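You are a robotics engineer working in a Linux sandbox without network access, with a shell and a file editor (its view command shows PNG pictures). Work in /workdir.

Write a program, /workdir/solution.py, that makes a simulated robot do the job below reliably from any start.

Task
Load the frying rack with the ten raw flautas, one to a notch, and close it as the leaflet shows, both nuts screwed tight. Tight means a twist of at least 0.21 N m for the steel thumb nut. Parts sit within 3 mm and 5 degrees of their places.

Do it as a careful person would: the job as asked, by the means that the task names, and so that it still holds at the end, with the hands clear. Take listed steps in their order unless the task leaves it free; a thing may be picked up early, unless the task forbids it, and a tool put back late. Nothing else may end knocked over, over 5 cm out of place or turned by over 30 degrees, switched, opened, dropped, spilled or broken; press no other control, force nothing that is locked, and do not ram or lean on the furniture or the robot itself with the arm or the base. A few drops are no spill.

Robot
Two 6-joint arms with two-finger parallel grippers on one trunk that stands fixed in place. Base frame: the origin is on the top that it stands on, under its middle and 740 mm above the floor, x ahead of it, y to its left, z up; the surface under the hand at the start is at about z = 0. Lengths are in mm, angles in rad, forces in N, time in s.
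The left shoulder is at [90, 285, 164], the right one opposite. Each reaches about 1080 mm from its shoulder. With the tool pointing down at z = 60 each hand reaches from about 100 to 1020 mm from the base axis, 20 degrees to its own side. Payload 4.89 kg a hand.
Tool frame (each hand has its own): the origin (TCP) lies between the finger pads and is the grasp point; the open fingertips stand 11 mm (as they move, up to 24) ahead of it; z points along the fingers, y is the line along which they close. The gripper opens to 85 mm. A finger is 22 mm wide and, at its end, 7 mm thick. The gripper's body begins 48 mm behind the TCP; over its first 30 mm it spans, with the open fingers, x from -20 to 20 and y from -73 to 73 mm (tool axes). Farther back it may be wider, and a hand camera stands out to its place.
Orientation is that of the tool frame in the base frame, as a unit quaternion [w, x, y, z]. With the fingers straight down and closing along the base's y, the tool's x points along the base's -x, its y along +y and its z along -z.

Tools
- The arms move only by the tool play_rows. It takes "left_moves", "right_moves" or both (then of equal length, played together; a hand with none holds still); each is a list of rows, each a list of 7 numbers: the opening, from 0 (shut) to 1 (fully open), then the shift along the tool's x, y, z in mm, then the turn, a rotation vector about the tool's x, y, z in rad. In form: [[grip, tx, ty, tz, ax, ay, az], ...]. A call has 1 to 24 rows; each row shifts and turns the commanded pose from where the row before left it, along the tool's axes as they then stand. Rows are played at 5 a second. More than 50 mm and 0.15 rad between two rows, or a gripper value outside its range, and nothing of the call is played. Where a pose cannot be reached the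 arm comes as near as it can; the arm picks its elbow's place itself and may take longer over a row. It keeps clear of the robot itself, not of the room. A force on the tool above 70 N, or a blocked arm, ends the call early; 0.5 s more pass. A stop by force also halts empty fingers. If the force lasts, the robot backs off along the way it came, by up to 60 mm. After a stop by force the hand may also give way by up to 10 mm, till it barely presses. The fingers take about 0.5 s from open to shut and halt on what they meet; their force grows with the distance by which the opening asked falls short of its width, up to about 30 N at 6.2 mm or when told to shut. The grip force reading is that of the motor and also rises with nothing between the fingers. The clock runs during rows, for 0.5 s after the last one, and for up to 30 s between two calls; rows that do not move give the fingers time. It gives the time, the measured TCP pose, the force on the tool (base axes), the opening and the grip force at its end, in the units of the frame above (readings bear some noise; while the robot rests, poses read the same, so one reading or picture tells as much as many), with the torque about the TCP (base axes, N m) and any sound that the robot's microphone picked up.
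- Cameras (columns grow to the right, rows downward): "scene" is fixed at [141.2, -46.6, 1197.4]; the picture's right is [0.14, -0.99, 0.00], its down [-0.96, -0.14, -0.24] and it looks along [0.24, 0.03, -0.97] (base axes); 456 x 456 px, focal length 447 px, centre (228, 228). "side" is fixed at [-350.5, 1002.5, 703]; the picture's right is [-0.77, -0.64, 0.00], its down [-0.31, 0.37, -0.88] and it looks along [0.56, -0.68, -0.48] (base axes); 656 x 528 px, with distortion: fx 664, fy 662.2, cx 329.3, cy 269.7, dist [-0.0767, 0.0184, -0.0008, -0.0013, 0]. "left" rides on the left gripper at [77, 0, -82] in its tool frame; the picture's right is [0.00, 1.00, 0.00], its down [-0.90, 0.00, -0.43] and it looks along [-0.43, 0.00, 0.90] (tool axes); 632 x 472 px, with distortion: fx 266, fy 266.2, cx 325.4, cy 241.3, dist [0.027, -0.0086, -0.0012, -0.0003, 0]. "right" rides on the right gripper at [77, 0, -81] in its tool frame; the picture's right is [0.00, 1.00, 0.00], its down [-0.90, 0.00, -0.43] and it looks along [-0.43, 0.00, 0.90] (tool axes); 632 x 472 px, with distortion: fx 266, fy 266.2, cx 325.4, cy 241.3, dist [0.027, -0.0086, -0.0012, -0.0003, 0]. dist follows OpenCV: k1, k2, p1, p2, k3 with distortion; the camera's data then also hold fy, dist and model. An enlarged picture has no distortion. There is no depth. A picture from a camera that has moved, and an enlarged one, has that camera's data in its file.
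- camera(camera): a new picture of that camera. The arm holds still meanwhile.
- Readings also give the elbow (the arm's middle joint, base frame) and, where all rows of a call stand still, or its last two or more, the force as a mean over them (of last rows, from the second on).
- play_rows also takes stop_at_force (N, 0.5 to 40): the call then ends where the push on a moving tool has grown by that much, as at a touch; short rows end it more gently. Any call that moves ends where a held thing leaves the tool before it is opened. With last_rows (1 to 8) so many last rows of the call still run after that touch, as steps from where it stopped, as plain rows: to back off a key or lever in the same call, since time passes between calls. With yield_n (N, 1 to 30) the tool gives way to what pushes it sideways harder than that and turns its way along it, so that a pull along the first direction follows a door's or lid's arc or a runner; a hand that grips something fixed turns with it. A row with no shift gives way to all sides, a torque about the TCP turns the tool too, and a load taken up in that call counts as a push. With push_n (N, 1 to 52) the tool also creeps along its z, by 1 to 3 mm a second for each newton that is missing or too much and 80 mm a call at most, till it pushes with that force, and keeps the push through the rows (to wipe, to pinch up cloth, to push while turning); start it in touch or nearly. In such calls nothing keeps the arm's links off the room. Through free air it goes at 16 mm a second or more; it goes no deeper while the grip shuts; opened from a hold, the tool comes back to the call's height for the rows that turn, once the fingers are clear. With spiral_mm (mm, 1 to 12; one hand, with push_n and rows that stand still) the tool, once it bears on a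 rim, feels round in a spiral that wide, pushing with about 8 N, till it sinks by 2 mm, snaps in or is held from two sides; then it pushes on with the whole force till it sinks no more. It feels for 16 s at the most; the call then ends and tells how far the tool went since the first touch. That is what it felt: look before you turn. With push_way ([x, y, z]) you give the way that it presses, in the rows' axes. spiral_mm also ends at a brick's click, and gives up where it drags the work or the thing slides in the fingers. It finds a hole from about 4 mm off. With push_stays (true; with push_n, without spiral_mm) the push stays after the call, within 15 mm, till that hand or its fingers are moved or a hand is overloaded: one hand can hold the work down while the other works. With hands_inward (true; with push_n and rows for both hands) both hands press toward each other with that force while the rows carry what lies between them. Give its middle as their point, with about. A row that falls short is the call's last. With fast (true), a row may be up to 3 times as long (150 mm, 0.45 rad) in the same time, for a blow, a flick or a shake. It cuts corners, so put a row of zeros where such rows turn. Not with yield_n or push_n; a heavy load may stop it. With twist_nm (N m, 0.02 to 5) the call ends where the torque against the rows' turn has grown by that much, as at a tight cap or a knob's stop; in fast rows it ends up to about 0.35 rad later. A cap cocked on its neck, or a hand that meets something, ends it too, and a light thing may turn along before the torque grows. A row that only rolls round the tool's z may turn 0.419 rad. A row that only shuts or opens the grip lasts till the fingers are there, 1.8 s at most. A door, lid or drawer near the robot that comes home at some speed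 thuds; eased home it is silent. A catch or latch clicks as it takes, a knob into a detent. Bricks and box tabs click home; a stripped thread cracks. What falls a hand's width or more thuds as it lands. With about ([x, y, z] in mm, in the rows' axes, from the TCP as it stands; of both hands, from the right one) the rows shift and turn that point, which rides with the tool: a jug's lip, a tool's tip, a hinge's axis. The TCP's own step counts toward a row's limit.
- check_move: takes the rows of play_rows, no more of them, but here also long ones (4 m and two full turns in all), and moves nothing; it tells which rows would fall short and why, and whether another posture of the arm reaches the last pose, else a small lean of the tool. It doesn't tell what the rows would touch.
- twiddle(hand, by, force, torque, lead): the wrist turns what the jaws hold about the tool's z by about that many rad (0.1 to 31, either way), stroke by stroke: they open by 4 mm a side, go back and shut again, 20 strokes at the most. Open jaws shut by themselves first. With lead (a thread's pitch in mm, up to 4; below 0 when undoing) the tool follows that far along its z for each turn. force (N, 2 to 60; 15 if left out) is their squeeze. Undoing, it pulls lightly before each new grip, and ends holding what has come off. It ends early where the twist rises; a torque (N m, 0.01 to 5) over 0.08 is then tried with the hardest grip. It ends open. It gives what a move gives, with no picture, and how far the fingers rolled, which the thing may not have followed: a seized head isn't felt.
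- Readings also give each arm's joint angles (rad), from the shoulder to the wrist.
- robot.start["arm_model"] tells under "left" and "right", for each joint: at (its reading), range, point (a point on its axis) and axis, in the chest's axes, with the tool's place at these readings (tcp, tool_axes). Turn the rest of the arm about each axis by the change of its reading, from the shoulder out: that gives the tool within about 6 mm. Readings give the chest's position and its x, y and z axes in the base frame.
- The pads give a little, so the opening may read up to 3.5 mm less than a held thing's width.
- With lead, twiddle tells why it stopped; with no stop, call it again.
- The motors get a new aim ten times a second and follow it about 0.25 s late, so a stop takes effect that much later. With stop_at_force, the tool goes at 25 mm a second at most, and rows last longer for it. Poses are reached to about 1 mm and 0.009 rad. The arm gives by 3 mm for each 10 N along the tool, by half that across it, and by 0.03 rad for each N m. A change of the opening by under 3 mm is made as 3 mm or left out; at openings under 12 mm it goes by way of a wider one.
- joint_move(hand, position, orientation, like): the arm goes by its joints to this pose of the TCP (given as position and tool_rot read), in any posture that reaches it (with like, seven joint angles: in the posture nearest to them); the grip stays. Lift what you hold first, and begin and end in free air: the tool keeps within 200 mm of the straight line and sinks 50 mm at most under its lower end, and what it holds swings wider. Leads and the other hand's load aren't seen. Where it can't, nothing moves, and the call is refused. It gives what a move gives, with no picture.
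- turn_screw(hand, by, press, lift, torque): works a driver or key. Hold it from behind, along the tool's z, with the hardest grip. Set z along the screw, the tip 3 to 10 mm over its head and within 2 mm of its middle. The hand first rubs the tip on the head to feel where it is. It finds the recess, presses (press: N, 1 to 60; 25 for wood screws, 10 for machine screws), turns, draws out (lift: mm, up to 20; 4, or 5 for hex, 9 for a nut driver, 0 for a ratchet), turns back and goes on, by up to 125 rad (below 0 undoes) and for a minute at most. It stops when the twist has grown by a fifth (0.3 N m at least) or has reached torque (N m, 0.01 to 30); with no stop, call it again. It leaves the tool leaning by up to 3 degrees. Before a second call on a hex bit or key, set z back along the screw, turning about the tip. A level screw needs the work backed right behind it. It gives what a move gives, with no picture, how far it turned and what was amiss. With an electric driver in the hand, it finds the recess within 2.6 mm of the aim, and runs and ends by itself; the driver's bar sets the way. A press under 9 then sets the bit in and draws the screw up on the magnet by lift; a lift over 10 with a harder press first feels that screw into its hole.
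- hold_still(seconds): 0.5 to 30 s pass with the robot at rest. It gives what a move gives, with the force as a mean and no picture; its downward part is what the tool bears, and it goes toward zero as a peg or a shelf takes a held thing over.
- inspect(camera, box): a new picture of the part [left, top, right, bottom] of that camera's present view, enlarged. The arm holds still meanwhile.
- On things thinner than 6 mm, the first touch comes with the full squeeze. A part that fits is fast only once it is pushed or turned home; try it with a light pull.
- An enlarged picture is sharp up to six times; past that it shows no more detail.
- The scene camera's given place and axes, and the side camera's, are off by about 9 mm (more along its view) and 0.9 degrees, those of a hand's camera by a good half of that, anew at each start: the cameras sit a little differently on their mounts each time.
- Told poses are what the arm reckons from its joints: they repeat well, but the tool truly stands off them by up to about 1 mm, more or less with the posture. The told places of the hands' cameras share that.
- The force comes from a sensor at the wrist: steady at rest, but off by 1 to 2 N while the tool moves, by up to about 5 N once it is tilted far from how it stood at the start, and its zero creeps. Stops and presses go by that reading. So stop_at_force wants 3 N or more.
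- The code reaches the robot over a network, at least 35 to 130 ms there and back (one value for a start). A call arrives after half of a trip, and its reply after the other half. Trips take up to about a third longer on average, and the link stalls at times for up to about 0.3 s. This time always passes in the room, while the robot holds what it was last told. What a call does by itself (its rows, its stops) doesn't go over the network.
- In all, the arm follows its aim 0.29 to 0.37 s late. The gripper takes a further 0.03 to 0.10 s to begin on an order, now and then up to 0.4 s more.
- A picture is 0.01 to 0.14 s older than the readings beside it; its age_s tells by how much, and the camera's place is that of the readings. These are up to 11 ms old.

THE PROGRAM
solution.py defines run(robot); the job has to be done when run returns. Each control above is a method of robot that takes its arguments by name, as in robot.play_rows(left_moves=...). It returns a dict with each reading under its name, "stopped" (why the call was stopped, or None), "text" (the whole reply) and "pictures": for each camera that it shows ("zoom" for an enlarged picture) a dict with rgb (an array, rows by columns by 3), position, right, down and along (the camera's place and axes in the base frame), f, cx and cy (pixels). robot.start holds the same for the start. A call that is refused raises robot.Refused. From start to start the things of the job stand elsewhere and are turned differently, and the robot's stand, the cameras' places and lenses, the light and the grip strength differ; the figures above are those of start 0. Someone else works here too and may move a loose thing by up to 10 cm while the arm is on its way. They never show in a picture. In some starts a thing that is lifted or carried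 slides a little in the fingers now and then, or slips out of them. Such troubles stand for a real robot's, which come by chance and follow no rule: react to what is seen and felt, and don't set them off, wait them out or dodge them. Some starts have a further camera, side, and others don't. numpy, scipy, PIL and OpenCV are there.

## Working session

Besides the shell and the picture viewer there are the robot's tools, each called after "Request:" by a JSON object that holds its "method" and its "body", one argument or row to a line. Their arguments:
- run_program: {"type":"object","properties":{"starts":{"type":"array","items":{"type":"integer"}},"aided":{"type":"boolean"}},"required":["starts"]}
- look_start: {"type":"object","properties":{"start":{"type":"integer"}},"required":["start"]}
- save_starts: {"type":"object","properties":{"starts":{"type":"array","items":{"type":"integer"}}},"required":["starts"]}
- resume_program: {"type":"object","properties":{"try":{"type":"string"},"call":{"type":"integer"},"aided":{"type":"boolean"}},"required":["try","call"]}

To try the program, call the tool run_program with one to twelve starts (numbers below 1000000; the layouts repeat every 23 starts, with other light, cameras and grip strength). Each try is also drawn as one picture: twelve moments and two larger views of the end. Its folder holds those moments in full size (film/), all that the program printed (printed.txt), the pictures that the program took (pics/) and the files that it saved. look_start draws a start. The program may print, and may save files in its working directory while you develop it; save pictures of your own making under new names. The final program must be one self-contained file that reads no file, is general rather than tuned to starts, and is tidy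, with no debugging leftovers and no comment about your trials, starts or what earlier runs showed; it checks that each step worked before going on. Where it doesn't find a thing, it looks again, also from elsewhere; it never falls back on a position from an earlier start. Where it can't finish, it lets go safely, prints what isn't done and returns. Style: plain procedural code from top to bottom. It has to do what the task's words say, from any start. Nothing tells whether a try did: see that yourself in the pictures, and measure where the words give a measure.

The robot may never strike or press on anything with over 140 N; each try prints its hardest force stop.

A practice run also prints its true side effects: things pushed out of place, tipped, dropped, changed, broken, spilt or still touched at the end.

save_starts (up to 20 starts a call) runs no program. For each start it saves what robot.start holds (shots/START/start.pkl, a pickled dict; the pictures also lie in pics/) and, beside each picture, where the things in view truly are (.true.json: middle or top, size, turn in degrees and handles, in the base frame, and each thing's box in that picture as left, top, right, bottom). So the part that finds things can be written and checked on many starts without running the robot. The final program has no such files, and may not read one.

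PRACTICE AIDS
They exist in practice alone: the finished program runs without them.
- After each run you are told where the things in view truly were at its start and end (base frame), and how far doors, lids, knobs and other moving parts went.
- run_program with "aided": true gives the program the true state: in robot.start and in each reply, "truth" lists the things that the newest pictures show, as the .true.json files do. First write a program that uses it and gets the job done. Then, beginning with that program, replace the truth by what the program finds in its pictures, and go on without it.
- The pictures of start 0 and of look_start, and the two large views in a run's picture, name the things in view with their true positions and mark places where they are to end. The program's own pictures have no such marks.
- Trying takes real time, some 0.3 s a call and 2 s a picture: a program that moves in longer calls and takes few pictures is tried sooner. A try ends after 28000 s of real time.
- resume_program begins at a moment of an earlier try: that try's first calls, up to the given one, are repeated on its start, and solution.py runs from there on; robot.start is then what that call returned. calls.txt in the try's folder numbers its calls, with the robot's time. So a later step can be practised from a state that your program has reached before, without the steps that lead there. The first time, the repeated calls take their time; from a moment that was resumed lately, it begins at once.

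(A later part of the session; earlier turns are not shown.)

```bash
cd /workdir && cat src/d_vision.py
```

```text
# ---------------------------------------------------------------- pictures
# A picture is a dict with rgb, the camera's frame, f, its centre, and the edges found in it.
BINS = 12


def camera_frame(T):
    return T @ CAMERA @ S["mount"][S["hand"]]


def shoot(points, margin):
    """An enlarged picture from the hand's camera that shows these points with a margin round them."""
    points = apply(inverse(camera_frame(tool())), np.reshape(points, (-1, 3)))
    lens, depth = S["lens"][S["hand"]], np.maximum(points[:, 2:], 40.0)
    low = ((points[:, :2] - margin) * lens["f"] / depth).min(0)
    high = ((points[:, :2] + margin) * lens["f"] / depth).max(0)
    size = np.array(lens["rgb"].shape[1::-1])
    half = size * np.clip(max((high - low) / size), 1 / 6, 1) / 2
    middle = np.clip((low + high) / 2 + [lens["cx"], lens["cy"]], half, size - half)
    corners = [int(round(v)) for v in (*middle - half, *middle + half)]
    zoom = call("inspect", camera=S["hand"], box=corners)["pictures"]["zoom"]
    axes = Rotation.from_matrix(np.column_stack([zoom["right"], zoom["down"], zoom["along"]]))
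    T = shift(*reading("position")) @ turn(*axes.as_rotvec()) @ turn(*-rotvec(CAMERA))
    hands = [dict(solid, frame=T @ solid["frame"], half=solid["half"] + 1) for solid in fingers(reading("width"))]
    return dict(rgb=zoom["rgb"], tool=T, frame=camera_frame(T), f=zoom["f"], hands=hands,
                centre=np.array([zoom["cx"], zoom["cy"]]) - 0.5)


def project(picture, points):
    p = apply(inverse(picture["frame"]), points)
    return picture["centre"] + picture["f"] * p[..., :2] / np.maximum(p[..., 2:], 1.0)


def on_level(picture, pixels, z):
    """Where the rays through pixels meet the level z."""
    eye = place_of(picture)
    rays = np.insert((pixels - picture["centre"]) / picture["f"], 2, 1.0, axis=-1) @ picture["frame"][:3, :3].T
    return eye + rays * (z - eye[2]) / np.minimum(rays[..., 2:], -1e-3)


def in_view(picture, pixels, border=3):
    return ((pixels > border) & (pixels < np.array(picture["rgb"].shape[1::-1]) - 1 - border)).all(-1)


def sample(image, pixels):
    pixels = np.float32(pixels).reshape(1, -1, 2)
    rows = [cv2.remap(image, pixels[:, i:i + 30000], None, cv2.INTER_LINEAR, borderMode=cv2.BORDER_REPLICATE)[0]
            for i in range(0, pixels.shape[1], 30000)]
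    return np.concatenate(rows)


def yellowness(rgb):
    return np.minimum(rgb[..., 0], rgb[..., 1]) - rgb[..., 2]


def find_edges(image, light, blur, contrast):
    """Points on the edges in an image, finer than a pixel, and the directions in which the edges run."""
    image, light = cv2.GaussianBlur(image, (0, 0), blur), cv2.GaussianBlur(light, (0, 0), 1.2 + blur)
    gx, gy = cv2.Sobel(image, -1, 1, 0) / 8, cv2.Sobel(image, -1, 0, 1) / 8
    xx, yy, xy = (gx * gx).mean(2), (gy * gy).mean(2), (gx * gy).mean(2)
    strength = np.sqrt((xx + yy + np.hypot(xx - yy, 2 * xy)) / 2)
    noise = np.percentile(strength[(light > 5) & (light < 245)], 35)
    v, u = np.nonzero(strength > np.maximum(2.3 * noise, contrast * light / 2.5 / np.hypot(blur, 1)))
    angle = np.arctan2(2 * xy[v, u], (xx - yy)[v, u]) / 2
    pixels, across = np.stack([u, v], 1), np.stack([np.cos(angle), np.sin(angle)], 1)
    before, here, after = sample(strength, pixels - across), strength[v, u], sample(strength, pixels + across)
    beside = np.minimum(*(sample(strength, pixels + side * 3.5 * blur * across) for side in (-1, 1)))
    peak = (here > before) & (here >= after) & (here - beside > 1.6 * noise) & (here > 1.6 * beside)
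    offset = (after - before)[peak] / (4 * here - 2 * before - 2 * after)[peak]
    return pixels[peak] + offset[:, None] * across[peak], across[peak] @ [[0, 1], [-1, 0]]


def bin_of(ways):
    return np.int32(np.round(np.arctan2(ways[..., 1], ways[..., 0]) / np.pi * BINS)) % BINS


def edge_gaps(pixels, ways, size):
    """For each direction an image of how far the nearest edge that runs that way is."""
    pixels = np.int32(np.round(pixels))
    inside = ((pixels >= 0) & (pixels < size)).all(1)
    (u, v), angle = pixels[inside].T, np.arctan2(ways[inside, 1], ways[inside, 0]) / np.pi * BINS
    blank = np.ones((BINS, size[1], size[0]), np.uint8)
    for near in (-0.6, 0, 0.6):
        blank[np.int32(np.round(angle + near)) % BINS, v, u] = 0
    return np.stack([np.minimum(cv2.distanceTransform(b, cv2.DIST_L2, 3), 999) for b in blank])


def keyed(pixels, ways):
    """Edge points with their directions as further coordinates, so that nearness takes both."""
    return np.column_stack([pixels, 3 * (ways[:, 0] ** 2 - ways[:, 1] ** 2), 6 * ways[:, 0] * ways[:, 1]])


def edges(picture, part):
    """The edges of a picture that suit a part; they are worked out once. Where the picture names known things, their
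    edges are left out."""
    name = "dough edges" if part["kind"] == "flauta" else "edges"
    if name not in picture:
        rgb, size = np.float32(picture["rgb"]), pixel_size(picture, place_of(part))
        light = rgb.mean(2)
        if name == "edges":
            pixels, ways = find_edges(rgb, light, 0.8, 0.04)
        else:
            dough = np.dstack([yellowness(rgb), 0.35 * light])
            pixels, ways = find_edges(dough, light + 40, np.clip(1.1 / size, 1, 4), 0.07)
        for thing in picture.get("known", ()):
            known, runs = trace(picture, *outline(thing, place_of(picture), 1.5, solids_but(thing)))
            strange = cKDTree(keyed(size * known, runs)).query(keyed(size * pixels, ways))[0] > 1.8
            pixels, ways = pixels[strange], ways[strange]
        picture[name] = dict(pixels=pixels, ways=ways, tree=cKDTree(keyed(pixels, ways)),
                             gaps=edge_gaps(pixels, ways, picture["rgb"].shape[1::-1]))
    return picture[name]


def pixel_size(picture, point):
    return max(apply(inverse(picture["frame"]), point)[2], 40.0) / picture["f"]


def seen_outline(picture, part, others):
    """The part's outline, as far as it should show in a picture."""
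    step = STEP.get(part["kind"], 3.5)
    points, ways = outline(part, place_of(picture), step, list(others) + picture["hands"])
    shows = in_view(picture, project(picture, points))
    return points[shows], ways[shows]


def trace(picture, points, ways):
    pixels = project(picture, points)
    return pixels, unit(project(picture, points + 0.1 * ways) - pixels)


def match(picture, part, points, ways):
    """For points of an outline: the way across it in the picture, and how many pixels that way the next edge lies."""
    pixels, runs = trace(picture, points, ways)
    found, across = edges(picture, part), runs @ [[0, -1], [1, 0]]
    nearest = found["tree"].query(keyed(pixels, runs))[1]
    step = found["pixels"][nearest] - pixels
    miss = (step * across).sum(1)
    alike = abs((found["ways"][nearest] * runs).sum(1)) > 0.9
    return across, np.where(alike & (abs((step * runs).sum(1)) < 1.5 + abs(miss) / 2), miss, 999.0)


def leeway(picture, part):
    """How many pixels an edge may lie off the part's outline."""
    return max(0.8, part.get("play", ROUGHNESS.get(part["kind"], 0.25)) / pixel_size(picture, place_of(part)))


def likeness(picture, part, others=()):
    """The share of the part's outline that a picture shows; edges of all directions have to show."""
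    points, ways = seen_outline(picture, part, others)
    if len(points) < 12:
        return 0.0
    across, miss = match(picture, part, points, ways)
    allowed = np.full(len(points), leeway(picture, part))
    if part["kind"] in SMALL:  # their polished sides mirror what is behind them, and so may seem narrower
        inward = miss * ((project(picture, place_of(part)) - project(picture, points)) * across).sum(1) > 0
        allowed[inward & (abs(ways @ part["frame"][:3, 2]) > 0.99)] = leeway(picture, dict(part, play=1.5))
    shown = np.exp(-(miss / allowed / 1.7) ** 2)
    length = norm(project(picture, points + ways) - project(picture, points))
    angles = np.arange(8) * np.pi / 8
    weights = length * (np.stack([np.cos(angles), np.sin(angles)], 1) @ across.T) ** 6
    worst = min((weights @ shown + 0.5 * length.mean()) / (weights.sum(1) + length.mean()))
    score = np.sqrt(worst * (length @ shown) / length.sum())
    return float(score * coloured(picture, part, others) if part["kind"] in ("flauta", "tray", "board") else score)


def coloured(picture, part, others):
    """The share of a part's top that has its colour in a picture: the dough's, the tray's red, the board's green or
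    the grey of metal."""
    kind, eye = part["kind"], place_of(picture)
    if kind == "flauta":
        points = apply(part["frame"], [[x, 0, 0] for x in range(-60, 61, 4)])
        points = points + 12 * unit(eye - points)
    elif kind in ("tray", "board"):
        points = apply(part["frame"], [[x, y, 8] for x in range(-135, 136, 15) for y in range(-120, 121, 20)])
    else:
        points = apply(part["frame"], 0.8 * kind_skin(kind))
        points = points[points[:, 2] > points[:, 2].max() - 4]
    points = points[~hidden(points, eye, list(others) + picture["hands"], 0.5)]
    pixels = project(picture, points)[in_view(picture, project(picture, points))]
    if not len(pixels):
        return 0.0
    colours = sample(picture["rgb"], pixels).astype(float)
    red, green, _ = colours.T
    tests = {"flauta": (yellowness(colours) > 0.1 * red) & (red > 0.97 * green), "tray": red > 1.45 * green,
             "board": green > 1.12 * red}
    return np.mean(tests.get(kind, np.ptp(colours, axis=1) < 0.3 * (colours.max(1) + 15)))


def nudged(frame, about, change):
    """A frame shifted and turned by six numbers along and round the axes of another."""
    return about @ shift(*change[:3]) @ turn(*change[3:]) @ inverse(about) @ frame


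def slopes(picture, points, about, slack):
    """How far the points move in the picture for each of the six nudges, by its slack."""
    pixels = project(picture, points)
    return np.stack([project(picture, apply(nudged(np.eye(4), about, 0.01 * change), points)) - pixels
                     for change in np.diag(slack)], -1) * 100


def fit(part, pictures, slack, about=None, others=()):
    """Moves a part till its outline lies on the edges in the pictures. Slack is how far it may be off, along and
    round the axes of the frame about (the base's axes at the part if left out). Gives the part with its likeness."""
    about = shift(*part["frame"][:3, 3]) if about is None else about
    slack, change, random = np.array(slack, float), np.zeros(6), np.random.default_rng(0)
    views = [(p, *seen_outline(p, part, others)) for p in pictures]
    views = [view for view in views if len(view[1]) >= 12]
    if not views:
        return dict(part, likeness=0.0)
    linear = []
    for picture, points, ways in views:
        some = random.permutation(len(points))[:250]
        pixels, runs = trace(picture, points[some], ways[some])
        linear.append((picture, pixels, bin_of(runs), slopes(picture, points[some], about, slack)))
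    guesses = np.zeros((1, 6))
    for spread in (1.0, 0.45, 0.2, 0.09):
        guesses = np.repeat(guesses, 600 // len(guesses), 0)
        guesses[1:] += random.normal(0, spread, (len(guesses) - 1, 6)) * (slack > 0)
        worth = -0.004 * (guesses ** 2).sum(1)
        for picture, pixels, bins, slope in linear:
            gaps, size = edges(picture, part)["gaps"], np.array(picture["rgb"].shape[1::-1]) - 1
            u, v = np.int32(np.clip(pixels[:, :, None] + slope @ guesses.T + 0.5, 0, size[:, None])).transpose(1, 0, 2)
            width = max(leeway(picture, part), 0.25 * spread * np.sqrt((slope ** 2).sum((1, 2)).mean()))
            worth += (1 / (1 + (gaps[bins[:, None], v, u] / width) ** 2)).mean(0) / len(linear)
        guesses = guesses[np.argsort(-worth)[:12]]
    change = guesses[0]
    for width in (3.0, 2.0, 1.5, 1.0, 1.0, 1.0, 1.0):
        moved = dict(part, frame=nudged(part["frame"], about, change * slack))
        normal, pull = np.eye(6), -change
        for picture, _, _ in views:
            points, ways = seen_outline(picture, moved, others)
            if len(points):
                across, miss = match(picture, part, points, ways)
                rows = np.einsum("ij,ijk->ik", across, slopes(picture, points, about, slack))
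                allowed = leeway(picture, part)
                weight = np.exp(-(miss / allowed / width / 1.7) ** 2) / allowed ** 2 / 4
                normal, pull = normal + (rows.T * weight) @ rows, pull + (rows.T * weight) @ miss
        change = change + np.linalg.solve(normal, pull)
    part = dict(part, frame=nudged(part["frame"], about, change * slack))
    return dict(part, likeness=min(likeness(picture, part, others) for picture, _, _ in views))


def sweep(picture, guesses, reach, count):
    """Slides parts that all stand at one spot over the level, by up to reach. Gives the places that suit the picture
    best, as parts with a rough likeness."""
    kind, middle = guesses[0]["kind"], guesses[0]["frame"][:3, 3]
    size = max(norm(s["frame"][:3, 3]) + norm(s["half"]) for s in SHAPES[kind])
    cell = 2.0 if size > 100 else 1.0
    n, pad, level = int(reach / cell), int((size + 30) / cell), middle[2] + LEVEL.get(kind, 0)
    corner = middle[:2] - (n + pad) * cell

    def flattened(pixels, runs):
        spots = on_level(picture, pixels, level)[:, :2]
        return (spots - corner) / cell, unit(on_level(picture, pixels + runs, level)[:, :2] - spots)

    found = edges(picture, guesses[0])
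    gaps = edge_gaps(*flattened(found["pixels"], found["ways"]), (2 * (n + pad) + 1,) * 2)
    nearness = np.uint16(40 * np.exp(-(gaps / 1.8) ** 2))
    best, which = np.zeros((2 * n + 1,) * 2), np.zeros((2 * n + 1,) * 2, int)
    for k, guess in enumerate(guesses):
        cells, runs = flattened(*trace(picture, *outline(guess, place_of(picture), 2.5 * STEP.get(kind, 3.5))))
        total = np.zeros(best.shape, np.uint16)
        for (u, v), b in zip(np.clip(np.int32(np.round(cells)) - n, 0, 2 * pad), bin_of(runs)):
            total += nearness[b, v:v + 2 * n + 1, u:u + 2 * n + 1]
        share = total / (40 * len(cells))
        which[share > best] = k
        best = np.maximum(best, share)
    v, u = np.nonzero(best == ndimage.maximum_filter(best, int(11 / cell)))
    return [dict(guesses[which[v[i], u[i]]], likeness=best[v[i], u[i]],
                 frame=shift((u[i] - n) * cell, (v[i] - n) * cell) @ guesses[which[v[i], u[i]]]["frame"])
            for i in np.argsort(-best[v, u])[:count]]


STEP = {"spacer": 1.5, "nut": 1.5, "flauta": 2.5}  # between the points of an outline
ROUGHNESS = {"flauta": 1.7, "nut": 0.3}  # how far true edges stray from the shape
LEVEL = {"base": 8, "board": 8, "tier": 8, "grid": 8, "handle": 5}  # the height of most edges in the part's frame
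```

```bash
cd /workdir && cat src/e_find.py
```

```text
# ---------------------------------------------------------------- finding things
COUNT = {"base": 1, "tray": 1, "board": 1, "grid": 1, "tier": 1, "handle": 1, "spacer": 4, "nut": 2, "flauta": 10}
LEAST_LIKENESS = {"base": 0.5, "tray": 0.5, "board": 0.5, "grid": 0.55, "tier": 0.55, "handle": 0.5, "spacer": 0.6,
                  "nut": 0.55, "flauta": 0.58}
LEVELS = {"grid": (20, 0, 45), "tier": (20, 0, 45), "handle": (8, 0, 30), "spacer": (0, 55),
          "nut": (0, 70), "flauta": (8, 45)}  # on which parts are looked for; after the first, those of fallen ones
TILT = {"grid": 0.1, "tier": 0.1, "handle": 0.12, "spacer": 0.45, "nut": 0.45, "flauta": 0.25}  # usual in a fallen part
SMALL, PLATES = ("spacer", "nut"), ("grid", "tier", "handle")
DRILL = [(340, 0, 0.25, 0), (270, 1.4, 0.25, 0.35), (330, 1.4, 0.55, -0.3), (270, 0, -0.1, 0), (330, -1.4, 0.55, 0.3),
         (270, -1.4, 0.1, -0.35), (260, 0, 0.5, 0), (300, 0.7, 0.3, 0), (300, -0.7, 0.3, 0)]


def parts_of(*kinds):
    return [part for part in S["parts"] if part["kind"] in kinds]


def loose(*kinds):
    return [part for part in parts_of(*kinds) if "seat" not in part and part is not S["held"]]


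def missing(kind):
    return COUNT[kind] - len(parts_of(kind))


def forget(part):
    S["parts"] = [other for other in S["parts"] if other is not part]
    S["last seen"][part["kind"]] = place_of(part)[:2]
    S["to seek"].add(part["kind"])


def move_rack(frame):
    S["rack"]["frame"] = flat(*frame[:3, 3], heading(frame))
    for part in S["parts"]:
        if "seat" in part:
            part["frame"] = S["rack"]["frame"] @ part["seat"]


def viewing(target, away, yaw, pitch, aside=0.0):
    """The tool frame at which the camera has a point so far away, above the fingers in its picture."""
    T = pointing([0, 0, 0], yaw, pitch)
    camera = camera_frame(T)
    return shift(*target - away * camera[:3, :3] @ unit(np.array([aside, -0.2, 1.0])) - camera[:3, 3]) @ T


def go_if_clear(goal):
    if clearance(goal, S["opening"][S["hand"]], obstacles(), loaded=True) > 25 and reachable(goal):
        travel(goal)
        return True
    return False


def look_at(target, away, margin, twist=0.0):
    """A picture of a point, from above or as nearly so as the arm allows; None if it allows none."""
    if not S["held"] and target[1] * SIDE[S["hand"]] > 170:
        use("left" if target[1] > 0 else "right")
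    outward = np.arctan2(*(target - shoulder())[1::-1])
    for yaw, pitch in itertools.product((0, 0.7, -0.7), (0.25, 0.45, 0.65, 0.05)):
        if go_if_clear(viewing(target, away, outward + twist + yaw, pitch + 0.3 * abs(twist))):
            return shoot(target, margin)
    return None


def look_for(kind, target, away, margin, twist):
    """A picture of a point in which a new part may be; one of metal is easily mistaken for bits of the others."""
    picture = look_at(target, away, margin, twist)
    if picture and kind != "flauta":
        picture["known"] = [part for part in parts_of("base", "flauta", *PLATES) if (kind in SMALL or "homes" in S)
                            and in_view(picture, project(picture, part_skin(part))).any()]
    return picture


def rests(kind, fallen):
    """The ways in which a part may rest on the level z = 0, as groups of frames."""
    def turned(frame, n, span=np.pi):
        return [turn(z=angle) @ frame for angle in np.arange(n) * span / n]

    if kind == "spacer":
        return [[shift(z=15)], turned(shift(z=10.5) @ ALONG_X, 15)]
    if kind == "nut":
        return [[shift(z=14)], [shift(z=6) @ turn(x=np.pi)], turned(shift(z=13.5) @ ALONG_X, 24, 2 * np.pi),
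                turned(shift(z=14.7) @ turn(y=1.035), 24, 2 * np.pi)]
    if kind == "flauta":
        return [turned(shift(z=11.5), 60)]
    toppled = shift(z=12.7) @ turn(x=1.618) if kind == "handle" else shift(z=10) @ turn(x=0.33)
    return [turned(np.eye(4), 90)] + ([turned(toppled, 180, 2 * np.pi)] if fallen else [])


def fitted(part, pictures, slack, others):
    """A part fitted to pictures, at about the tilt that it has."""
    kind = part["kind"]
    tilt = 0.1 * TILT[kind] if part.get("askew") else 0.02 if kind == "flauta" else 0
    yaw = 0.1 if kind in SMALL else 0.05 if kind == "flauta" else 0.02
    return fit(part, pictures, [slack, slack, slack, tilt, tilt, yaw], others=others)


def fitted_askew(part, pictures, slack):
    """A part that may have fallen, fitted to pictures from many tilts. It counts as level unless a tilt suits them
    clearly better. The grid's rods look alike, so it is also tried a rod further each way."""
    def tilted(start, angle):
        frame = nudged(start, shift(*start[:3, 3]), [0, 0, 0, tilt * np.cos(angle), tilt * np.sin(angle), 0])
        slacks = [slack, slack, slack, tilt / 2, tilt / 2, tilt / 3]
        return fit(dict(part, frame=frame, askew=True), pictures, slacks, others=others)

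    tilt, others = TILT[part["kind"]], covers(part["kind"])
    level = shift(*place_of(part)) @ part["rest"]
    starts = [level @ shift(x) for x in ((0, -ROD_PITCH, ROD_PITCH) if part["kind"] == "grid" else (0,))]
    found = [fitted(dict(part, frame=start, askew=False), pictures, slack, others) for start in starts]
    found += [tilted(start, angle) for start in starts for angle in np.arange(6) * np.pi / 3]
    return max(found, key=lambda part: part["likeness"] - 0.07 * part["askew"])


def covers(kind):
    """The solids that may hide a new part of a kind."""
    kinds = ("base",) + (("handle",) if kind in PLATES else PLATES) + (("flauta",) if kind == "board" else ())
    return solids_of(part for part in S["parts"] if "seat" in part or part["kind"] in kinds and part["kind"] != kind)


def refit(part, pictures, slack):
    """Corrects the place of a part by new pictures. Gives whether they show it."""
    found = fitted(part, pictures, slack, solids_but(part))
    if found["likeness"] < LEAST_LIKENESS[part["kind"]] - (0.2 if part["kind"] in SMALL else 0.08):
        return False
    part.update(found)
    return True


def propped(part, eye):
    """The part slid along its line of sight to where it shows and rests on the table or on known things; None if it
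    is one of those."""
    def near(solids):
        return [solid for solid in solids if distance(solid, frames[:, :3, 3]).min() < norm(points).max()]

    def free(i):
        return shows[i] and gap(apply(frames[i], points), solids, 0.0) > -1.9

    kind, ray, points = part["kind"], eye - place_of(part), kind_skin(part["kind"])
    rises = np.arange(8 if kind == "flauta" and missing("board") else 0, 101, 2) - part_skin(part)[:, 2].min()
    frames = np.array([shift(*ray * rise / ray[2]) @ part["frame"] for rise in rises])
    cores = np.array([apply(frame, points[::4] / 2) for frame in frames])
    for peer in near(solids_of(parts_of(*SMALL) if kind in SMALL else parts_of(kind))):
        if np.mean(distance(peer, cores) < 0, 1).max() > 0.5:
            return None
    shows, solids = ~hidden(frames[:, :3, 3] + 11 * unit(ray), eye, solids_but()), near(solids_but())
    i = next(filter(free, range(abs(rises).argmin(), len(rises))), None)
    while i and free(i - 1):
        i -= 1
    return None if i is None else dict(part, frame=frames[i])


def candidates(picture, kind, spot, level, fallen=False):
    """The parts of a kind that a picture may show on about a level, the likeliest first."""
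    reach, count, keep = (62, 5, 16) if kind in SMALL else (72, 10, 40) if kind == "flauta" else (200, 6, 12)
    tiles = [spot + [x, y, level] for x, y in itertools.product(2 * reach * np.arange(-2, 3), repeat=2)]
    tiles = [tile for tile in tiles if in_view(picture, project(picture, tile), -40)] if reach < 100 else [tiles[12]]
    sought = dict(kind=kind, shape=rack_shape(False, True)) if kind == "base" else dict(kind=kind)
    rough = [part for tile in tiles for group in rests(kind, fallen)
             for part in sweep(picture, [dict(sought, frame=shift(*tile) @ T) for T in group], reach, count)]
    rough = (part for part in likeliest_first(rough) if in_view(picture, project(picture, place_of(part)), 20)
             and distance(BACK_WALL, place_of(part)) > -10)
    if reach < 100:
        rough = filter(None, (propped(part, place_of(picture)) for part in rough if coloured(picture, part, []) > 0.4))
    found = [fitted(part, [picture], 1.5 if kind in SMALL else 4, [] if kind == "base" else covers(kind))
             for part in itertools.islice(rough, keep)]
    return likeliest_first(dict(part, rest=shift(*-place_of(part)) @ part["frame"]) for part in found
                           if part["likeness"] > LEAST_LIKENESS[kind] - 0.3)


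def likeliest_first(parts):
    return sorted(parts, key=lambda part: -part["likeness"])


def among(part, others):
    """Whether one of the others is of a part's kind and in its place."""
    return any(other["kind"] == part["kind"] and norm(place_of(other) - place_of(part)) < 12 for other in others)


def is_sure(part):
    return part["likeness"] > LEAST_LIKENESS[part["kind"]]


def has_room(part):
    """Whether a part can be where it seems to be. It may have pushed its neighbours aside a little."""
    fixed = [TABLE] + solids_of(other for other in S["parts"] if "seat" in other or other is S["rack"])
    if gap(part_skin(part), fixed) < -7 or distance(BACK_WALL, place_of(part)) < -10:
        return False
    if part["kind"] in PLATES:
        return all(norm(place_of(part) - place_of(other)) > 40 for other in loose(*PLATES))
    return gap(part_skin(part), solids_but()) > -10 and not among(part, S["parts"])


def shows_whole(picture, part):
    points = part_skin(part)
    return (in_view(picture, project(picture, points)) & ~hidden(points, place_of(picture), picture["hands"])).all()


def second_thoughts(part, picture, view):
    """What a part in a picture may be, given a new view: it may lie elsewhere along the line of sight, and a spacer or
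    nut may rest in another way."""
    kind, place = part["kind"], place_of(part)
    ray = unit(place_of(picture) - place)
    if kind not in SMALL:
        slid = [dict(part, frame=shift(*ray * step) @ part["frame"]) for step in range(-39, 100, 3)]
        best = max(slid, key=lambda guess: likeness(view, dict(guess, play=2.0), covers(kind)))
        return [part] if among(best, [part]) else [part, best]
    others = [other for rise in (0, 30) for other in candidates(view, kind, place * [1, 1, 0], place[2] - 14 + rise)]
    return [part] + likeliest_first(other for other in others if norm(np.cross(place_of(other) - place, ray)) < 25)[:2]


def examined(part, picture):
    """A part that a picture may show, as two views agree on it once it has been seen from near; None if no two do."""
    kind, size, views = part["kind"], norm(kind_skin(part["kind"])).max(), [picture]
    for twist in (-0.9, 0.9, 0.0):
        view = look_for(kind, place_of(part), 200 + size, 45 + size, twist)
        if view:
            found = [(fitted_askew(guess, [other, view], 6), other)
                     for guess in second_thoughts(part, picture, view) for other in views]
            best = likeliest_first(dict(seen, likeness=min(likeness(p, seen, covers(kind)) for p in (other, view)))
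                                   for seen, other in found)[0]
            if best["likeness"] > LEAST_LIKENESS[kind] - 0.05:
                return best
            if max(best["likeness"], part["likeness"] - 0.4) < 0.3:
                return None
            views.append(view)
    return None


def note(part, picture, fallen):
    """Adds a part that a picture may show to the known ones, after a closer look if there is any doubt. Gives whether
    it is there."""
    if fallen or part["likeness"] < LEAST_LIKENESS[part["kind"]] + 0.15 or not shows_whole(picture, part):
        part = examined(part, picture)
    if part is None or not has_room(part):
        return False
    S["parts"].append(part)
    return True


def note_all(picture, kinds, spot, n, fallen, mistakes):
    """Notes the missing parts that a picture shows on their n-th level. Of doubtful ones only the likeliest are
    examined, and none that has turned out a mistake before."""
    def is_new(part):
        return missing(part["kind"]) and has_room(part) and not among(part, mistakes)

    found, doubtful = [], []
    for kind in kinds:
        if missing(kind) and n < len(LEVELS[kind]):
            found += candidates(picture, kind, spot, LEVELS[kind][n], fallen)
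    for part in likeliest_first(found):
        if is_new(part) and is_sure(part) and not note(part, picture, fallen):
            mistakes.append(part)
        elif is_new(part) and not among(part, doubtful):
            doubtful.append(part)
    doubtful = [fitted_askew(part, [picture], 3) for part in list(filter(is_new, doubtful))[:5]]
    for part in likeliest_first(doubtful)[:2]:
        if is_new(part) and part["likeness"] > LEAST_LIKENESS[part["kind"]] - 0.12 and not note(part, picture, True):
            mistakes.append(part)


def spots(hint, spacing):
    """Points all over the table, the nearest to a hint first."""
    grid = [hint + spacing * np.array([0.87 * i, j + i % 2 / 2]) for i in range(-4, 5) for j in range(-7, 8)]
    grid = np.unique(np.clip([p for p in grid if 0 < p[0] < 600 and abs(p[1]) < 680], [90, -580], [480, 580]), axis=0)
    return [np.append(p, 0) for p in sorted(grid, key=lambda p: norm(p - hint))]


def search(kinds, wanted, fallen):
    """Looks over the table for parts of these kinds, first where they were last seen, till none of the wanted kinds
    is missing. With fallen, they may also lie askew and on top of other things."""
    away, margin, spacing = (400, 150, 230) if kinds[0] in SMALL else (450, 230, 260)
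    hint, mistakes = S["last seen"][max(wanted, key=missing)], {0.0: [], 0.8: []}
    for spot, twist in sorted(itertools.product(spots(hint, spacing), mistakes),
                              key=lambda view: norm(view[0][:2] - hint) + (250 if fallen else 500) * view[1]):
        picture = any(map(missing, wanted)) and look_for(kinds[0], spot, away, margin, twist)
        if picture:
            for part in loose(*kinds):
                if norm(place_of(part) - spot) < 160 and shows_whole(picture, part):
                    if fitted(part, [picture], 3, solids_but(part))["likeness"] < 0.35:
                        forget(part)
            for n in range(3 if fallen or twist else 1):
                note_all(picture, kinds, spot, n, fallen, mistakes[twist])
    S["to seek"] -= set(wanted)


def find_under(parts, kind):
    """Looks for the tray or board on which these parts lie; the job can be done without it."""
    if parts and missing(kind):
        spot = np.mean([place_of(part) for part in parts], 0) * [1, 1, 0]
        picture = look_at(spot, 450, 230)
        for part in filter(is_sure, candidates(picture, kind, spot, 0)[:1] if picture else []):
            S["parts"].append(dict(part, frame=flat(*place_of(part)[:2], 0, heading(part["frame"]))))


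def find_rack():
    """Looks for the rack, first where it was last seen."""
    known = S["rack"]["frame"]
    for twist in (0.0, 0.8):
        for spot in spots(known[:2, 3], 260)[:7]:
            picture = look_at(spot, 460, 245, twist)
            found = picture and candidates(picture, "base", spot, 0)
            if found and is_sure(found[0]):
                yaw = heading(known) + wrap(heading(found[0]["frame"]) - heading(known), np.pi)
                move_rack(flat(*place_of(found[0])[:2], 0, yaw))
                S["rack is"] = "just found"
                return
    raise GiveUp("the rack isn't to be found")


def rack_shape(dots, plates):
    """The rack with all that is in it. Its dots, which a load shades, and the plates' edges are looked for as told."""
    load = [dict(solid, seen=solid["seen"] and plates and part["kind"] != "flauta") for part in S["parts"]
            if "seat" in part for solid in solids_of([dict(part, frame=part["seat"])])]
    return [solid if dots or not load else dict(solid, holes=[]) for solid in SHAPES["base"]] + load


def follow_rack(picture, slack, by_posts):
    """Corrects the place of the rack by a picture; by_posts leaves out the plates, which have play on them. A slack
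    under 1 mm means that the rack was seen there a moment ago."""
    def fit_rack(rack, slack, plates):
        rack = dict(rack, shape=rack_shape(True, plates))
        return fit(rack, [picture], [slack, slack, 0.25, 0, 0, slack / 150], others=others)

    others = solids_of(part for part in S["parts"] if "seat" not in part and part is not S["rack"])
    known = flat(*place_of(S["rack"])[:2], S["floor"][S["hand"]], heading(S["rack"]["frame"]))
    found = fit_rack(dict(S["rack"], frame=known), slack, True)
    least = 0.35 if S["rack is"] == "just found" or slack < 1 else 0.5
    if likeness(picture, dict(found, shape=rack_shape(False, True), play=1.0), others) < least:
        S["rack is"] = "lost"
        raise Setback("the rack isn't where it was")
    move_rack((fit_rack(found, 0.5, False) if by_posts else found)["frame"])


def calibrate():
    """Finds how the working hand's camera truly sits, from pictures of the rack from many sides."""
    anchors, sightings = DOTS[[0, 4, 40, 44, 80, 84]], []
    scale = np.array([8, 8, 8, 0.012, 0.012, 0.012])

    def misses(x):
        mount, points = shift(*x[:3]) @ turn(*x[3:6]), apply(flat(*x[6:]), anchors)
        return np.concatenate([0.3 * x[:6] / scale] + [
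            (project(dict(picture, frame=picture["tool"] @ CAMERA @ mount), points) - pixels).ravel()
            * pixel_size(picture, points[0]) for picture, pixels in sightings])

    for away, yaw, pitch, aside in DRILL * 3:
        middle = place_of(S["rack"]) + [0, 0, 8]
        outward = np.arctan2(*(middle - shoulder())[1::-1])
        if not go_if_clear(viewing(middle, away, outward / 2 + yaw * SIDE[S["hand"]], pitch, aside * SIDE[S["hand"]])):
            continue
        picture = shoot(middle, 150)
        guesses = [dict(S["rack"], frame=S["rack"]["frame"] @ turn(z=angle)) for angle in (-0.025, 0, 0.025)]
        slack = [3, 3, 5, 0.015, 0.015, 0.02]
        found = likeliest_first(fit(part, [picture], slack) for part in sweep(picture, guesses, 35, 6))[0]
        found = fit(found, [picture], slack)
        if found["likeness"] < 0.6:
            find_rack()
            continue
        sightings.append((picture, project(picture, apply(found["frame"], anchors))))
        while True:
            best = least_squares(misses, [0] * 6 + [*place_of(found), heading(found["frame"])],
                                 x_scale=[*scale, 8, 8, 8, 0.012])
            if best.fun.std() < 0.45 or len(sightings) == 1:
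                break
            sightings.pop(0)
        S["mount"][S["hand"]] = shift(*best.x[:3]) @ turn(*best.x[3:6])
        move_rack(flat(*best.x[6:]))
        S["floor"][S["hand"]] = best.x[8]
        if len(sightings) >= 6:
            return
    raise GiveUp("the %s camera couldn't be calibrated" % S["hand"])
```

```bash
cd /workdir && sed -n 1,330p src/f_job.py
```

```text
# ---------------------------------------------------------------- taking things
WIDTH = {"flauta": 23.2, "spacer": 22, "nut": 27, "tier": 14, "grid": 44.4, "handle": 18}  # between the pads
SPARE = {"flauta": 14, "spacer": 16, "nut": 15, "tier": 16, "grid": 10, "handle": 22}  # more opening to come near it
RELEASE = {"flauta": 5, "spacer": 8, "nut": 9, "tier": 10, "grid": 8, "handle": 16}  # more opening to let it go
GIVE = {  # how far a part may slide and turn between the pads
    "flauta": (6, 0, 0.8, 0, 0.012, 0), "spacer": (4, 0, 3.5, 0, 0.1, 0), "nut": (4, 0, 3.5, 0, 0.1, 0),
    "tier": (4, 0, 3.5, 0, 0.1, 0), "grid": (4, 0, 3.5, 0.03, 0.1, 0), "handle": (0.7, 0, 3.5, 0.08, 0.004, 0)}
GRIPS = {  # cost, where the fingertips are along the part, across it and up it, and the hand's pitch
    "flauta": [(0, 20, 0, -4, 0.26), (1, 20, 0, -3, 0.5), (2, 0, 0, -5, 0), (7, 0, 0, -2.5, 0), (8, 34, 0, -4, 0.26),
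               (8, -30, 0, -5, 0), (11, 30, 0, -2.5, 0), (12, 52, 0, -3, 0), (13, 52, 0, -3, -0.4)]
    + [(14 + 2 * z + x / 15, x, 0, z, 0) for z in (0, 1.5, 3) for x in (0, 30)],
    "tier": [(abs(x) / 6 + 0.7 * (z + 3) + 20 * abs(pitch), x, 0, z, pitch)
             for x, z, pitch in itertools.product((0, -25, 25, -45, 45), (-3, 1.5, 4), (0, -0.3, 0.3))],
    "grid": [(3 * abs(n) + 0.7 * (z + 3) + 20 * abs(pitch), x, n * ROD_PITCH, z, pitch)
             for x, n, z, pitch in itertools.product((-22.5, 22.5), range(-2, 3), (-3, 1, 2.4), (0, -0.3, 0.3))],
    "handle": [(abs(x) / 5 + 0.4 * (z + 14) + 20 * abs(pitch), x, 0, z, pitch)
               for x, z, pitch in itertools.product((0, -20, 20), (-10, -3), (0, -0.3, 0.3))]}
SOFT_GRIP = 21.7  # the opening that holds a flauta without denting it
PITCHES = (-0.73, 1.02)  # between which the hand keeps off the table
FITTING = {"spacer": (-0.4, 1.1), "nut": (-0.05, 0.05)}  # pitches at which the hand can put these on a post


def holds(part):
    if part["kind"] == "flauta":
        return reading("grip_force") > 1.5 or reading("width") > S["opening"][S["hand"]] + 1
    return abs(reading("width") - part["width"]) < 4.5


def shut_on(part):
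    """Shuts the fingers on a part. A flauta is thinner from some sides; the opening is made to suit it."""
    set_opening(SOFT_GRIP if part["kind"] == "flauta" else 0)
    while part["kind"] == "flauta" and reading("grip_force") < 3 and S["opening"][S["hand"]] > SOFT_GRIP - 2:
        opening = S["opening"][S["hand"]] - (5 - reading("grip_force")) / 4.5
        set_opening(opening + 6)
        set_opening(opening)


def upright_pitch(axis):
    """The hand's pitch at which a spacer or nut stands upright, by its axis in the tool's frame."""
    return np.arctan2(axis[0], -axis[2])


def fits_as_held(kind, axis):
    """Whether a part that is held with this axis can go straight into the rack. The wrist has to turn a nut, and a
    spacer can't be aimed well if the camera sees it from the side."""
    return kind not in SMALL or FITTING[kind][0] < upright_pitch(axis) < FITTING[kind][1]


def detour(kind, axis):
    """The cost of the leaning and the new grips that follow once a spacer or nut is held with this axis."""
    axis = -axis if kind == "spacer" and axis[2] > 0 else axis
    pitch = upright_pitch(axis)
    if PITCHES[0] < pitch < PITCHES[1]:
        return 0 if abs(pitch) < 0.03 else abs(pitch) + (1 if fits_as_held(kind, axis) else 2)
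    return 5 if PITCHES[0] - np.pi / 2 < pitch < PITCHES[1] + np.pi / 2 else 12


def small_grips(part):
    """Ways to take a spacer or nut: from any side if it stands; if it lies, across its axis or else by its ends."""
    def fingertips(tip, yaw):
        T, lowest = pointing(tip, yaw, pitch), floor + 2.5 + 11 * abs(np.sin(pitch))
        return T @ shift(x=max(lowest - tip[2], 0) / T[2, 0]) if stands and pitch else raised(T, lowest)

    kind, middle, axis = part["kind"], place_of(part), part["frame"][:3, 2]
    width, floor, stands = WIDTH[kind], part_skin(part)[:, 2].min(), abs(axis[2]) > 0.98
    yaws = np.arange(24) * np.pi / 12 if stands else np.arctan2(axis[1], axis[0]) + np.array([0, np.pi])
    for yaw, pitch in itertools.product(yaws, (0, 0.3, 0.5, 0.7, 0.9, 1, -0.3, -0.5, -0.66)):
        hand = pointing(middle, yaw, pitch)[:3, :3]
        cost = abs(pitch) + detour(kind, axis @ hand)
        if stands:
            yield cost, fingertips(middle + [0, 0, 3 if kind == "spacer" else -3], yaw), width
            continue
        yield cost, fingertips(middle + 5 * hand[:, 2], yaw), width
        for aside, roll, depth in itertools.product((-11, 0, 11), (-0.45, 0, 0.45), (4, 1)):
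            tips = fingertips(middle + aside * axis + depth * hand[:, 2], yaw)
            cost = abs(pitch) + abs(roll) + abs(aside) / 7 + 13 - depth
            yield cost, nudged(tips, part["frame"], [0, 0, 0, 0, 0, roll]), width
        centre, length = (middle, 30) if kind == "spacer" else (middle - 4 * axis, 20)
        for rise in (0, 4, 7) if abs(axis[2]) < 0.2 else ():
            yield abs(pitch) + 8 + rise, fingertips(centre + [0, 0, rise], yaw + np.pi / 2), length


def grips(part):
    """Ways to take a part: their cost, the tool frame as shifted to the fingertips, and the width between the pads.
    Flautas and the handle's bar are round, so the hand may roll about them."""
    kind, frame, rolls = part["kind"], part["frame"], [(0, 0)]
    if kind in SMALL:
        return list(small_grips(part))
    rolled = roll_of(frame)
    if kind == "flauta":
        rolls = [(12 * abs(roll), roll - rolled) for roll in (0, -0.4, 0.4)]
    if kind == "handle":
        frame, rolls = frame @ shift(z=BAR), [(12 * abs(roll - rolled), roll - rolled) for roll in (0, -0.2, 0.2)]
    angles = np.array([0, np.pi]) + (np.pi / 2 if kind == "grid" else 0)
    return [(cost + more, frame @ turn(x=roll) @ turn(z=angle) @ pointing(tips, 0, pitch), WIDTH[kind])
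            for cost, *tips, pitch in GRIPS[kind] for more, roll in rolls for angle in angles]


def effort(T):
    """How awkward a tool frame is for the working arm."""
    arm = posture(T)
    return 99.0 if arm is None else 0.12 * arm[1] ** 2 + norm(T[:2, 3] - shoulder()[:2]) / 700


def best_first(options, room):
    """Goes through options that begin with their cost, the cheapest first. The function room gives an option's
    clearance; a small one adds to its cost, and none rules it out."""
    waiting, options = [], sorted((option for option in options if option[0] < 50), key=lambda option: option[0])
    for option in options + [(np.inf,)]:
        waiting.sort(key=lambda entry: entry[0])
        while waiting and waiting[0][0] <= option[0]:
            yield waiting.pop(0)[1]
        free = room(option) if option[0] < np.inf else 0
        if free > 1:
            waiting.append((option[0] + 4 / min(free, 10) - 0.4, option))


def hands_for(parts):
    """Puts the hands to work in turn, first the one that suits these parts."""
    sides = np.array([place_of(part)[1] for part in parts])
    left_first = sides.max() > -100 if parts[0]["kind"] == "flauta" else sides.mean() > 150
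    for hand in ("left", "right") if left_first else ("right", "left"):
        use(hand, wide=max(sides * SIDE[hand]) > 200)
        yield hand


def way_in(frames, opening, solids):
    """The least clearance of the empty hand at these tool frames and on its way to the first of them."""
    free = np.inf
    for T in frames + [frames[0] @ shift(z=-back) for back in (25, 60, 130)]:
        free = min(free, clearance(T, opening, solids)) if free > 1 else free
    return free


def choose_grip(parts):
    """The part to take, the tool frame to take it with and its width there, with a hand opened for it; or None.
    The more setbacks a step has had, the more chance has a say, so that the same grip isn't tried over and over."""
    random = np.random.default_rng(S["setbacks"])
    for hand in hands_for(parts):
        options = []
        for part in parts:
            for (cost, tips, width), tight in itertools.product(grips(part), (False, True)):
                grip = raised(tips, 2.2 + 11 * abs(tips[2, 0])) @ shift(z=-fingertip(width))
                cost += effort(grip) + 2 * part.get("failures", 0) + 5 * tight
                cost += random.uniform(0, 3 * np.clip(S["setbacks"] - 1, 0, 4))
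                options.append((cost, part, grip, width, width + (5.5 if tight else SPARE[part["kind"]])))
        for _, part, grip, width, opening in itertools.islice(
                best_first(options, lambda option: way_in([option[2]], option[4], obstacles(option[1]))), 150):
            if abs(opening - S["opening"][hand]) > 0.1:
                set_opening(opening)
            if reachable(*(grip @ shift(z=z) for z in (-130, -60, 6))):
                return part, grip, width
    return None


def drag(part):
    """Draws a part out of a spot that is too tight for the fingers, with their shut tips pressed lightly on its top."""
    points = part_skin(part)
    middle = points[norm((points - place_of(part))[:, :2]) < 20]
    top, things = np.append(place_of(part)[:2], middle[:, 2].max()), obstacles(part)[1:]
    ways = [30 * np.array([np.cos(angle), np.sin(angle), 0]) for angle in np.arange(12) * np.pi / 6]
    ways = [way for way in ways if min(gap(points + share * way + [0, 0, 3], things) for share in (0.3, 0.6, 1)) > -1]
    forget(part)
    for _ in hands_for([part]):
        options, solids = [], obstacles()
        for way, yaw, pitch in itertools.product(ways, np.arange(8) * np.pi / 4, (0, 0.4, 0.8)):
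            T = pointing(top + [0, 0, 11 * np.sin(pitch)], yaw, pitch) @ shift(x=-11 * bool(pitch), z=-fingertip(0))
            room = gap((top + 2 * way)[None], things, 60)
            options.append((effort(T) + 2 * pitch - room / 8, T, way))
        set_opening(0)
        for _, T, way in itertools.islice(
                best_first(options, lambda option: way_in([option[1], shift(*option[2]) @ option[1]], 0, solids)), 60):
            if reachable(T @ shift(z=-130), T, shift(*way) @ T):
                travel(T @ shift(z=-60))
                if not feel(shift(z=5) @ T, 4) and feel(shift(z=-4) @ T, 3, step=0.6):
                    feel(shift(*way) @ aim(), 10, step=2.5)
                return


def take(parts):
    """Takes the handiest of these parts."""
    choice, kind = choose_grip(parts), parts[0]["kind"]
    if not choice or choice[0].get("failures", 0) > 2:
        drag(choice[0] if choice else parts[0])
        raise Setback("the fingers had no room round a " + kind)
    part, grip, width = choice
    on_part, pictures = inverse(part["frame"]) @ grip, []
    part.update(failures=part.get("failures", 0) + 1, width=width, tries=0)
    part.pop("bound for", None)
    travel(grip @ shift(z=-130))
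    for back, slack in ((130, 4.0), (45, 1.5)):
        if pictures and feel(grip @ shift(z=-back), 5):
            raise Setback("the hand met something above the " + kind)
        pictures.append(shoot(part_skin(part), 35 if kind in SMALL else 18))
        if not refit(part, pictures, slack):
            forget(part)
            raise Setback("the %s isn't where it was" % kind)
        grip = part["frame"] @ on_part
    move(grip @ shift(z=-40))
    if feel(grip @ shift(z=4 * (kind == "handle")), 4, step=3.5) and (inverse(grip) @ tool())[2, 3] < -2.5:
        raise Setback("the fingers met something beside the " + kind)
    opening = S["opening"][S["hand"]]
    shut_on(part)
    if not holds(part):
        set_opening(opening)
        raise Setback("the fingers missed the " + kind)
    in_hand = inverse(on_part)
    in_hand[[0, 2], 3] = apply(inverse(tool()), place_of(part))[[0, 2]]
    if kind in SMALL and width == WIDTH[kind]:
        axis = in_hand[:3, 2] * (-1 if kind == "spacer" and in_hand[2, 2] > 0 else 1)
        in_hand = shift(in_hand[0, 3], 0, in_hand[2, 3]) @ turn(y=np.arctan2(axis[0], axis[2]))
    if kind == "flauta":
        in_hand = in_hand @ turn(x=np.arctan(in_hand[1, 2] / in_hand[1, 1]))
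    part["taken at"], part["in hand"], S["held"] = aim(), in_hand, part
    lifted = shift(z=0 if kind in SMALL else 12) @ aim()
    move(lifted, lifted @ shift(z=-100 if kind in SMALL else -40))


def look_in_hand(picture):
    """Sees whether the held part has slid between the fingers, and where to. Of a flauta only the half before the
    fingers shows well, and only its slide along itself matters."""
    part = S["held"]
    kind, about, covers = part["kind"], tool() @ shift(z=fingertip(part["width"]) - 6), []
    if kind == "flauta":
        about, covers = part["frame"], [dict(box(-50, 50, -30, 30, -60, 60), frame=about @ shift(x=-55))]
    give, play_in_grip = np.array(GIVE[kind]), np.array([0, 0.15, 0, 0.002, 0, 0.002])
    kept = fit(part, [picture], 0.1 * give + play_in_grip, about, covers)
    slid = fit(dict(part, frame=shift(z=-give[2]) @ part["frame"]), [picture], give + play_in_grip, about, covers)
    found = slid if slid["likeness"] > kept["likeness"] + 0.1 else kept
    if found["likeness"] > 0.25:
        part.update({"frame": found["frame"], "in hand": inverse(tool()) @ found["frame"]})
    return found["likeness"] > 0.25


def let_go():
    set_opening(S["held"]["width"] + RELEASE[S["held"]["kind"]])
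    S["held"] = None


# ---------------------------------------------------------------- putting things down
THREAD_START = 8.0  # how far above its seat a nut begins to bite
SEAM = 89.5  # the height on the posts at which the thread ends and parts may catch
PITCH_OF_THREAD = 1.25  # mm a turn
TWIST, LEAST_TWIST = 0.32, 0.26  # N m; the second will do if the pads don't hold for the first


def free_spots(part):
    """Tool frames, with their costs, that put the held spacer or nut on the table as nearly upright as can be."""
    in_hand, things = part["in hand"], obstacles()[1:]
    pitches = upright_pitch(in_hand[:3, 2]) + np.array([0, 1, -1, 2, -2]) * np.pi / 2
    T = pointing([0, 0, 0], 0, np.clip(next(p for p in pitches if PITCHES[0] - 0.15 < p < PITCHES[1] + 0.15), *PITCHES))
    lowest = min(apply(T @ in_hand, kind_skin(part["kind"]))[:, 2].min(),
                 apply(T, hand_skin(part["width"]))[:, 2].min() - 0.5)
    T = shift(*-apply(T, in_hand[:3, 3])[:2], -lowest) @ T
    for x, y in itertools.product(range(200, 480, 25), range(-510, 60, 25)):
        free = gap(np.array([[x, y, 10.0]]), things, 80)
        for yaw in np.arange(8) * np.pi / 4 if free > 30 else ():
            goal = flat(x, y, 0, yaw) @ T
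            yield effort(goal) + np.hypot(x - 330, y + 200) / 250 + 120 / free, goal


def handy(part, solids):
    """Whether a spacer or nut is so placed that the hand has ample room for one of the best grips on it."""
    ways = grips(part)
    least = min(cost for cost, _, _ in ways)
    frames = (tips @ shift(z=-fingertip(width)) for cost, tips, width in ways if cost < least + 0.2)
    return any(way_in([T], WIDTH[part["kind"]] + SPARE[part["kind"]], solids) > 8 and effort(T) < 1.2 for T in frames)


def tipped(roll):
    """How the handle's frame moves as it is tipped over a long edge of its plate."""
    return nudged(np.eye(4), shift(y=-12.5 * np.sign(roll)), [0, 0, 0, roll, 0, 0])


def handle_spots(part):
    """Tool frames, with their costs, that stand the held handle on the table or the tray. One that was taken lying is
    put down a little tipped, and falls back on its plate."""
    ground, yaws = [TABLE] + solids_of(parts_of("tray")), np.arange(16) * np.pi / 8
    for x, y, z, yaw in itertools.product(range(200, 480, 30), range(-480, 60, 30), (0, 8, 20), yaws):
        frame = flat(x, y, z, yaw)
        feet = apply(frame, [[along, across, 0] for along in (-85, 85) for across in (-12, 12)])
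        if abs(np.min([distance(solid, feet) for solid in ground], 0)).max() < 3:
            for roll in (0, -0.15, 0.15):
                T = frame @ tipped(roll) @ inverse(part["in hand"])
                yield effort(T) + 6 * norm(lean_and_yaw(T)[0]) ** 2 + np.hypot(x - 350, y + 250) / 100, T


def home_spots(part):
    """Tool frames, with their costs, that put the held flauta, tier or grid where one of its kind has lain."""
    for frame in [home["frame"] for home in S["homes"] if home["kind"] == part["kind"]]:
        cost = 5 * (norm(frame[:3, 3] - apply(part["taken at"], part["in hand"][:3, 3])) < 20)
        for angle in (0, np.pi):
            T = frame @ turn(z=angle) @ inverse(part["in hand"])
            yield cost + effort(T) + 6 * norm(lean_and_yaw(T)[0]) ** 2, T


def set_down():
    """Puts the held part down for a new grip; if no spot suits, back where it was taken."""
    def room(option):
        T, width = option[1], part["width"] + RELEASE[kind]
        if kind not in SMALL:
            return clearance(shift(z=6) @ T, width, [TABLE] + things, True)
        free = min(5 * clearance(T, width, [TABLE]), clearance(T, width, things, True) - 12)
        return free if free > 1 and handy(dict(part, frame=T @ part["in hand"]), things) else 0

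    part, things = S["held"], obstacles()[1:]
    kind = part["kind"]
    look_in_hand(shoot(part_skin(part), 35))
    spots_for = free_spots if kind in SMALL else handle_spots if kind == "handle" else home_spots
    for _, goal in itertools.chain(itertools.islice(best_first(spots_for(part), room), 60), [(0, part["taken at"])]):
        if reachable(shift(z=60) @ goal, goal, goal @ shift(z=-70)):
            travel(shift(z=60) @ goal)
            if not feel(shift(z=6) @ goal, 4):
                feel(shift(z=-4) @ goal, 3, step=1.0)
            let_go()
            T = part["frame"]
            if kind in SMALL:
                axis = T[:3, 2] * ([0, 0, 1] if abs(T[2, 2]) > 0.7 else [1, 1, 0])
                T[:3, :3] = Rotation.align_vectors([axis], [T[:3, 2]])[0].as_matrix() @ T[:3, :3]
            if kind == "handle" and abs(roll_of(T)) < 0.3:
                T = T @ inverse(tipped(roll_of(T)))
            part.update(frame=T, failures=-2, askew=False)
            move(aim() @ shift(z=-70))
            return
    raise GiveUp("there is no free spot for the " + kind)


def choose_seat(seat):
    """The turn of the held part on its seat that suits the arm best, and how far above the seat it is let go."""
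    def room(option):
```

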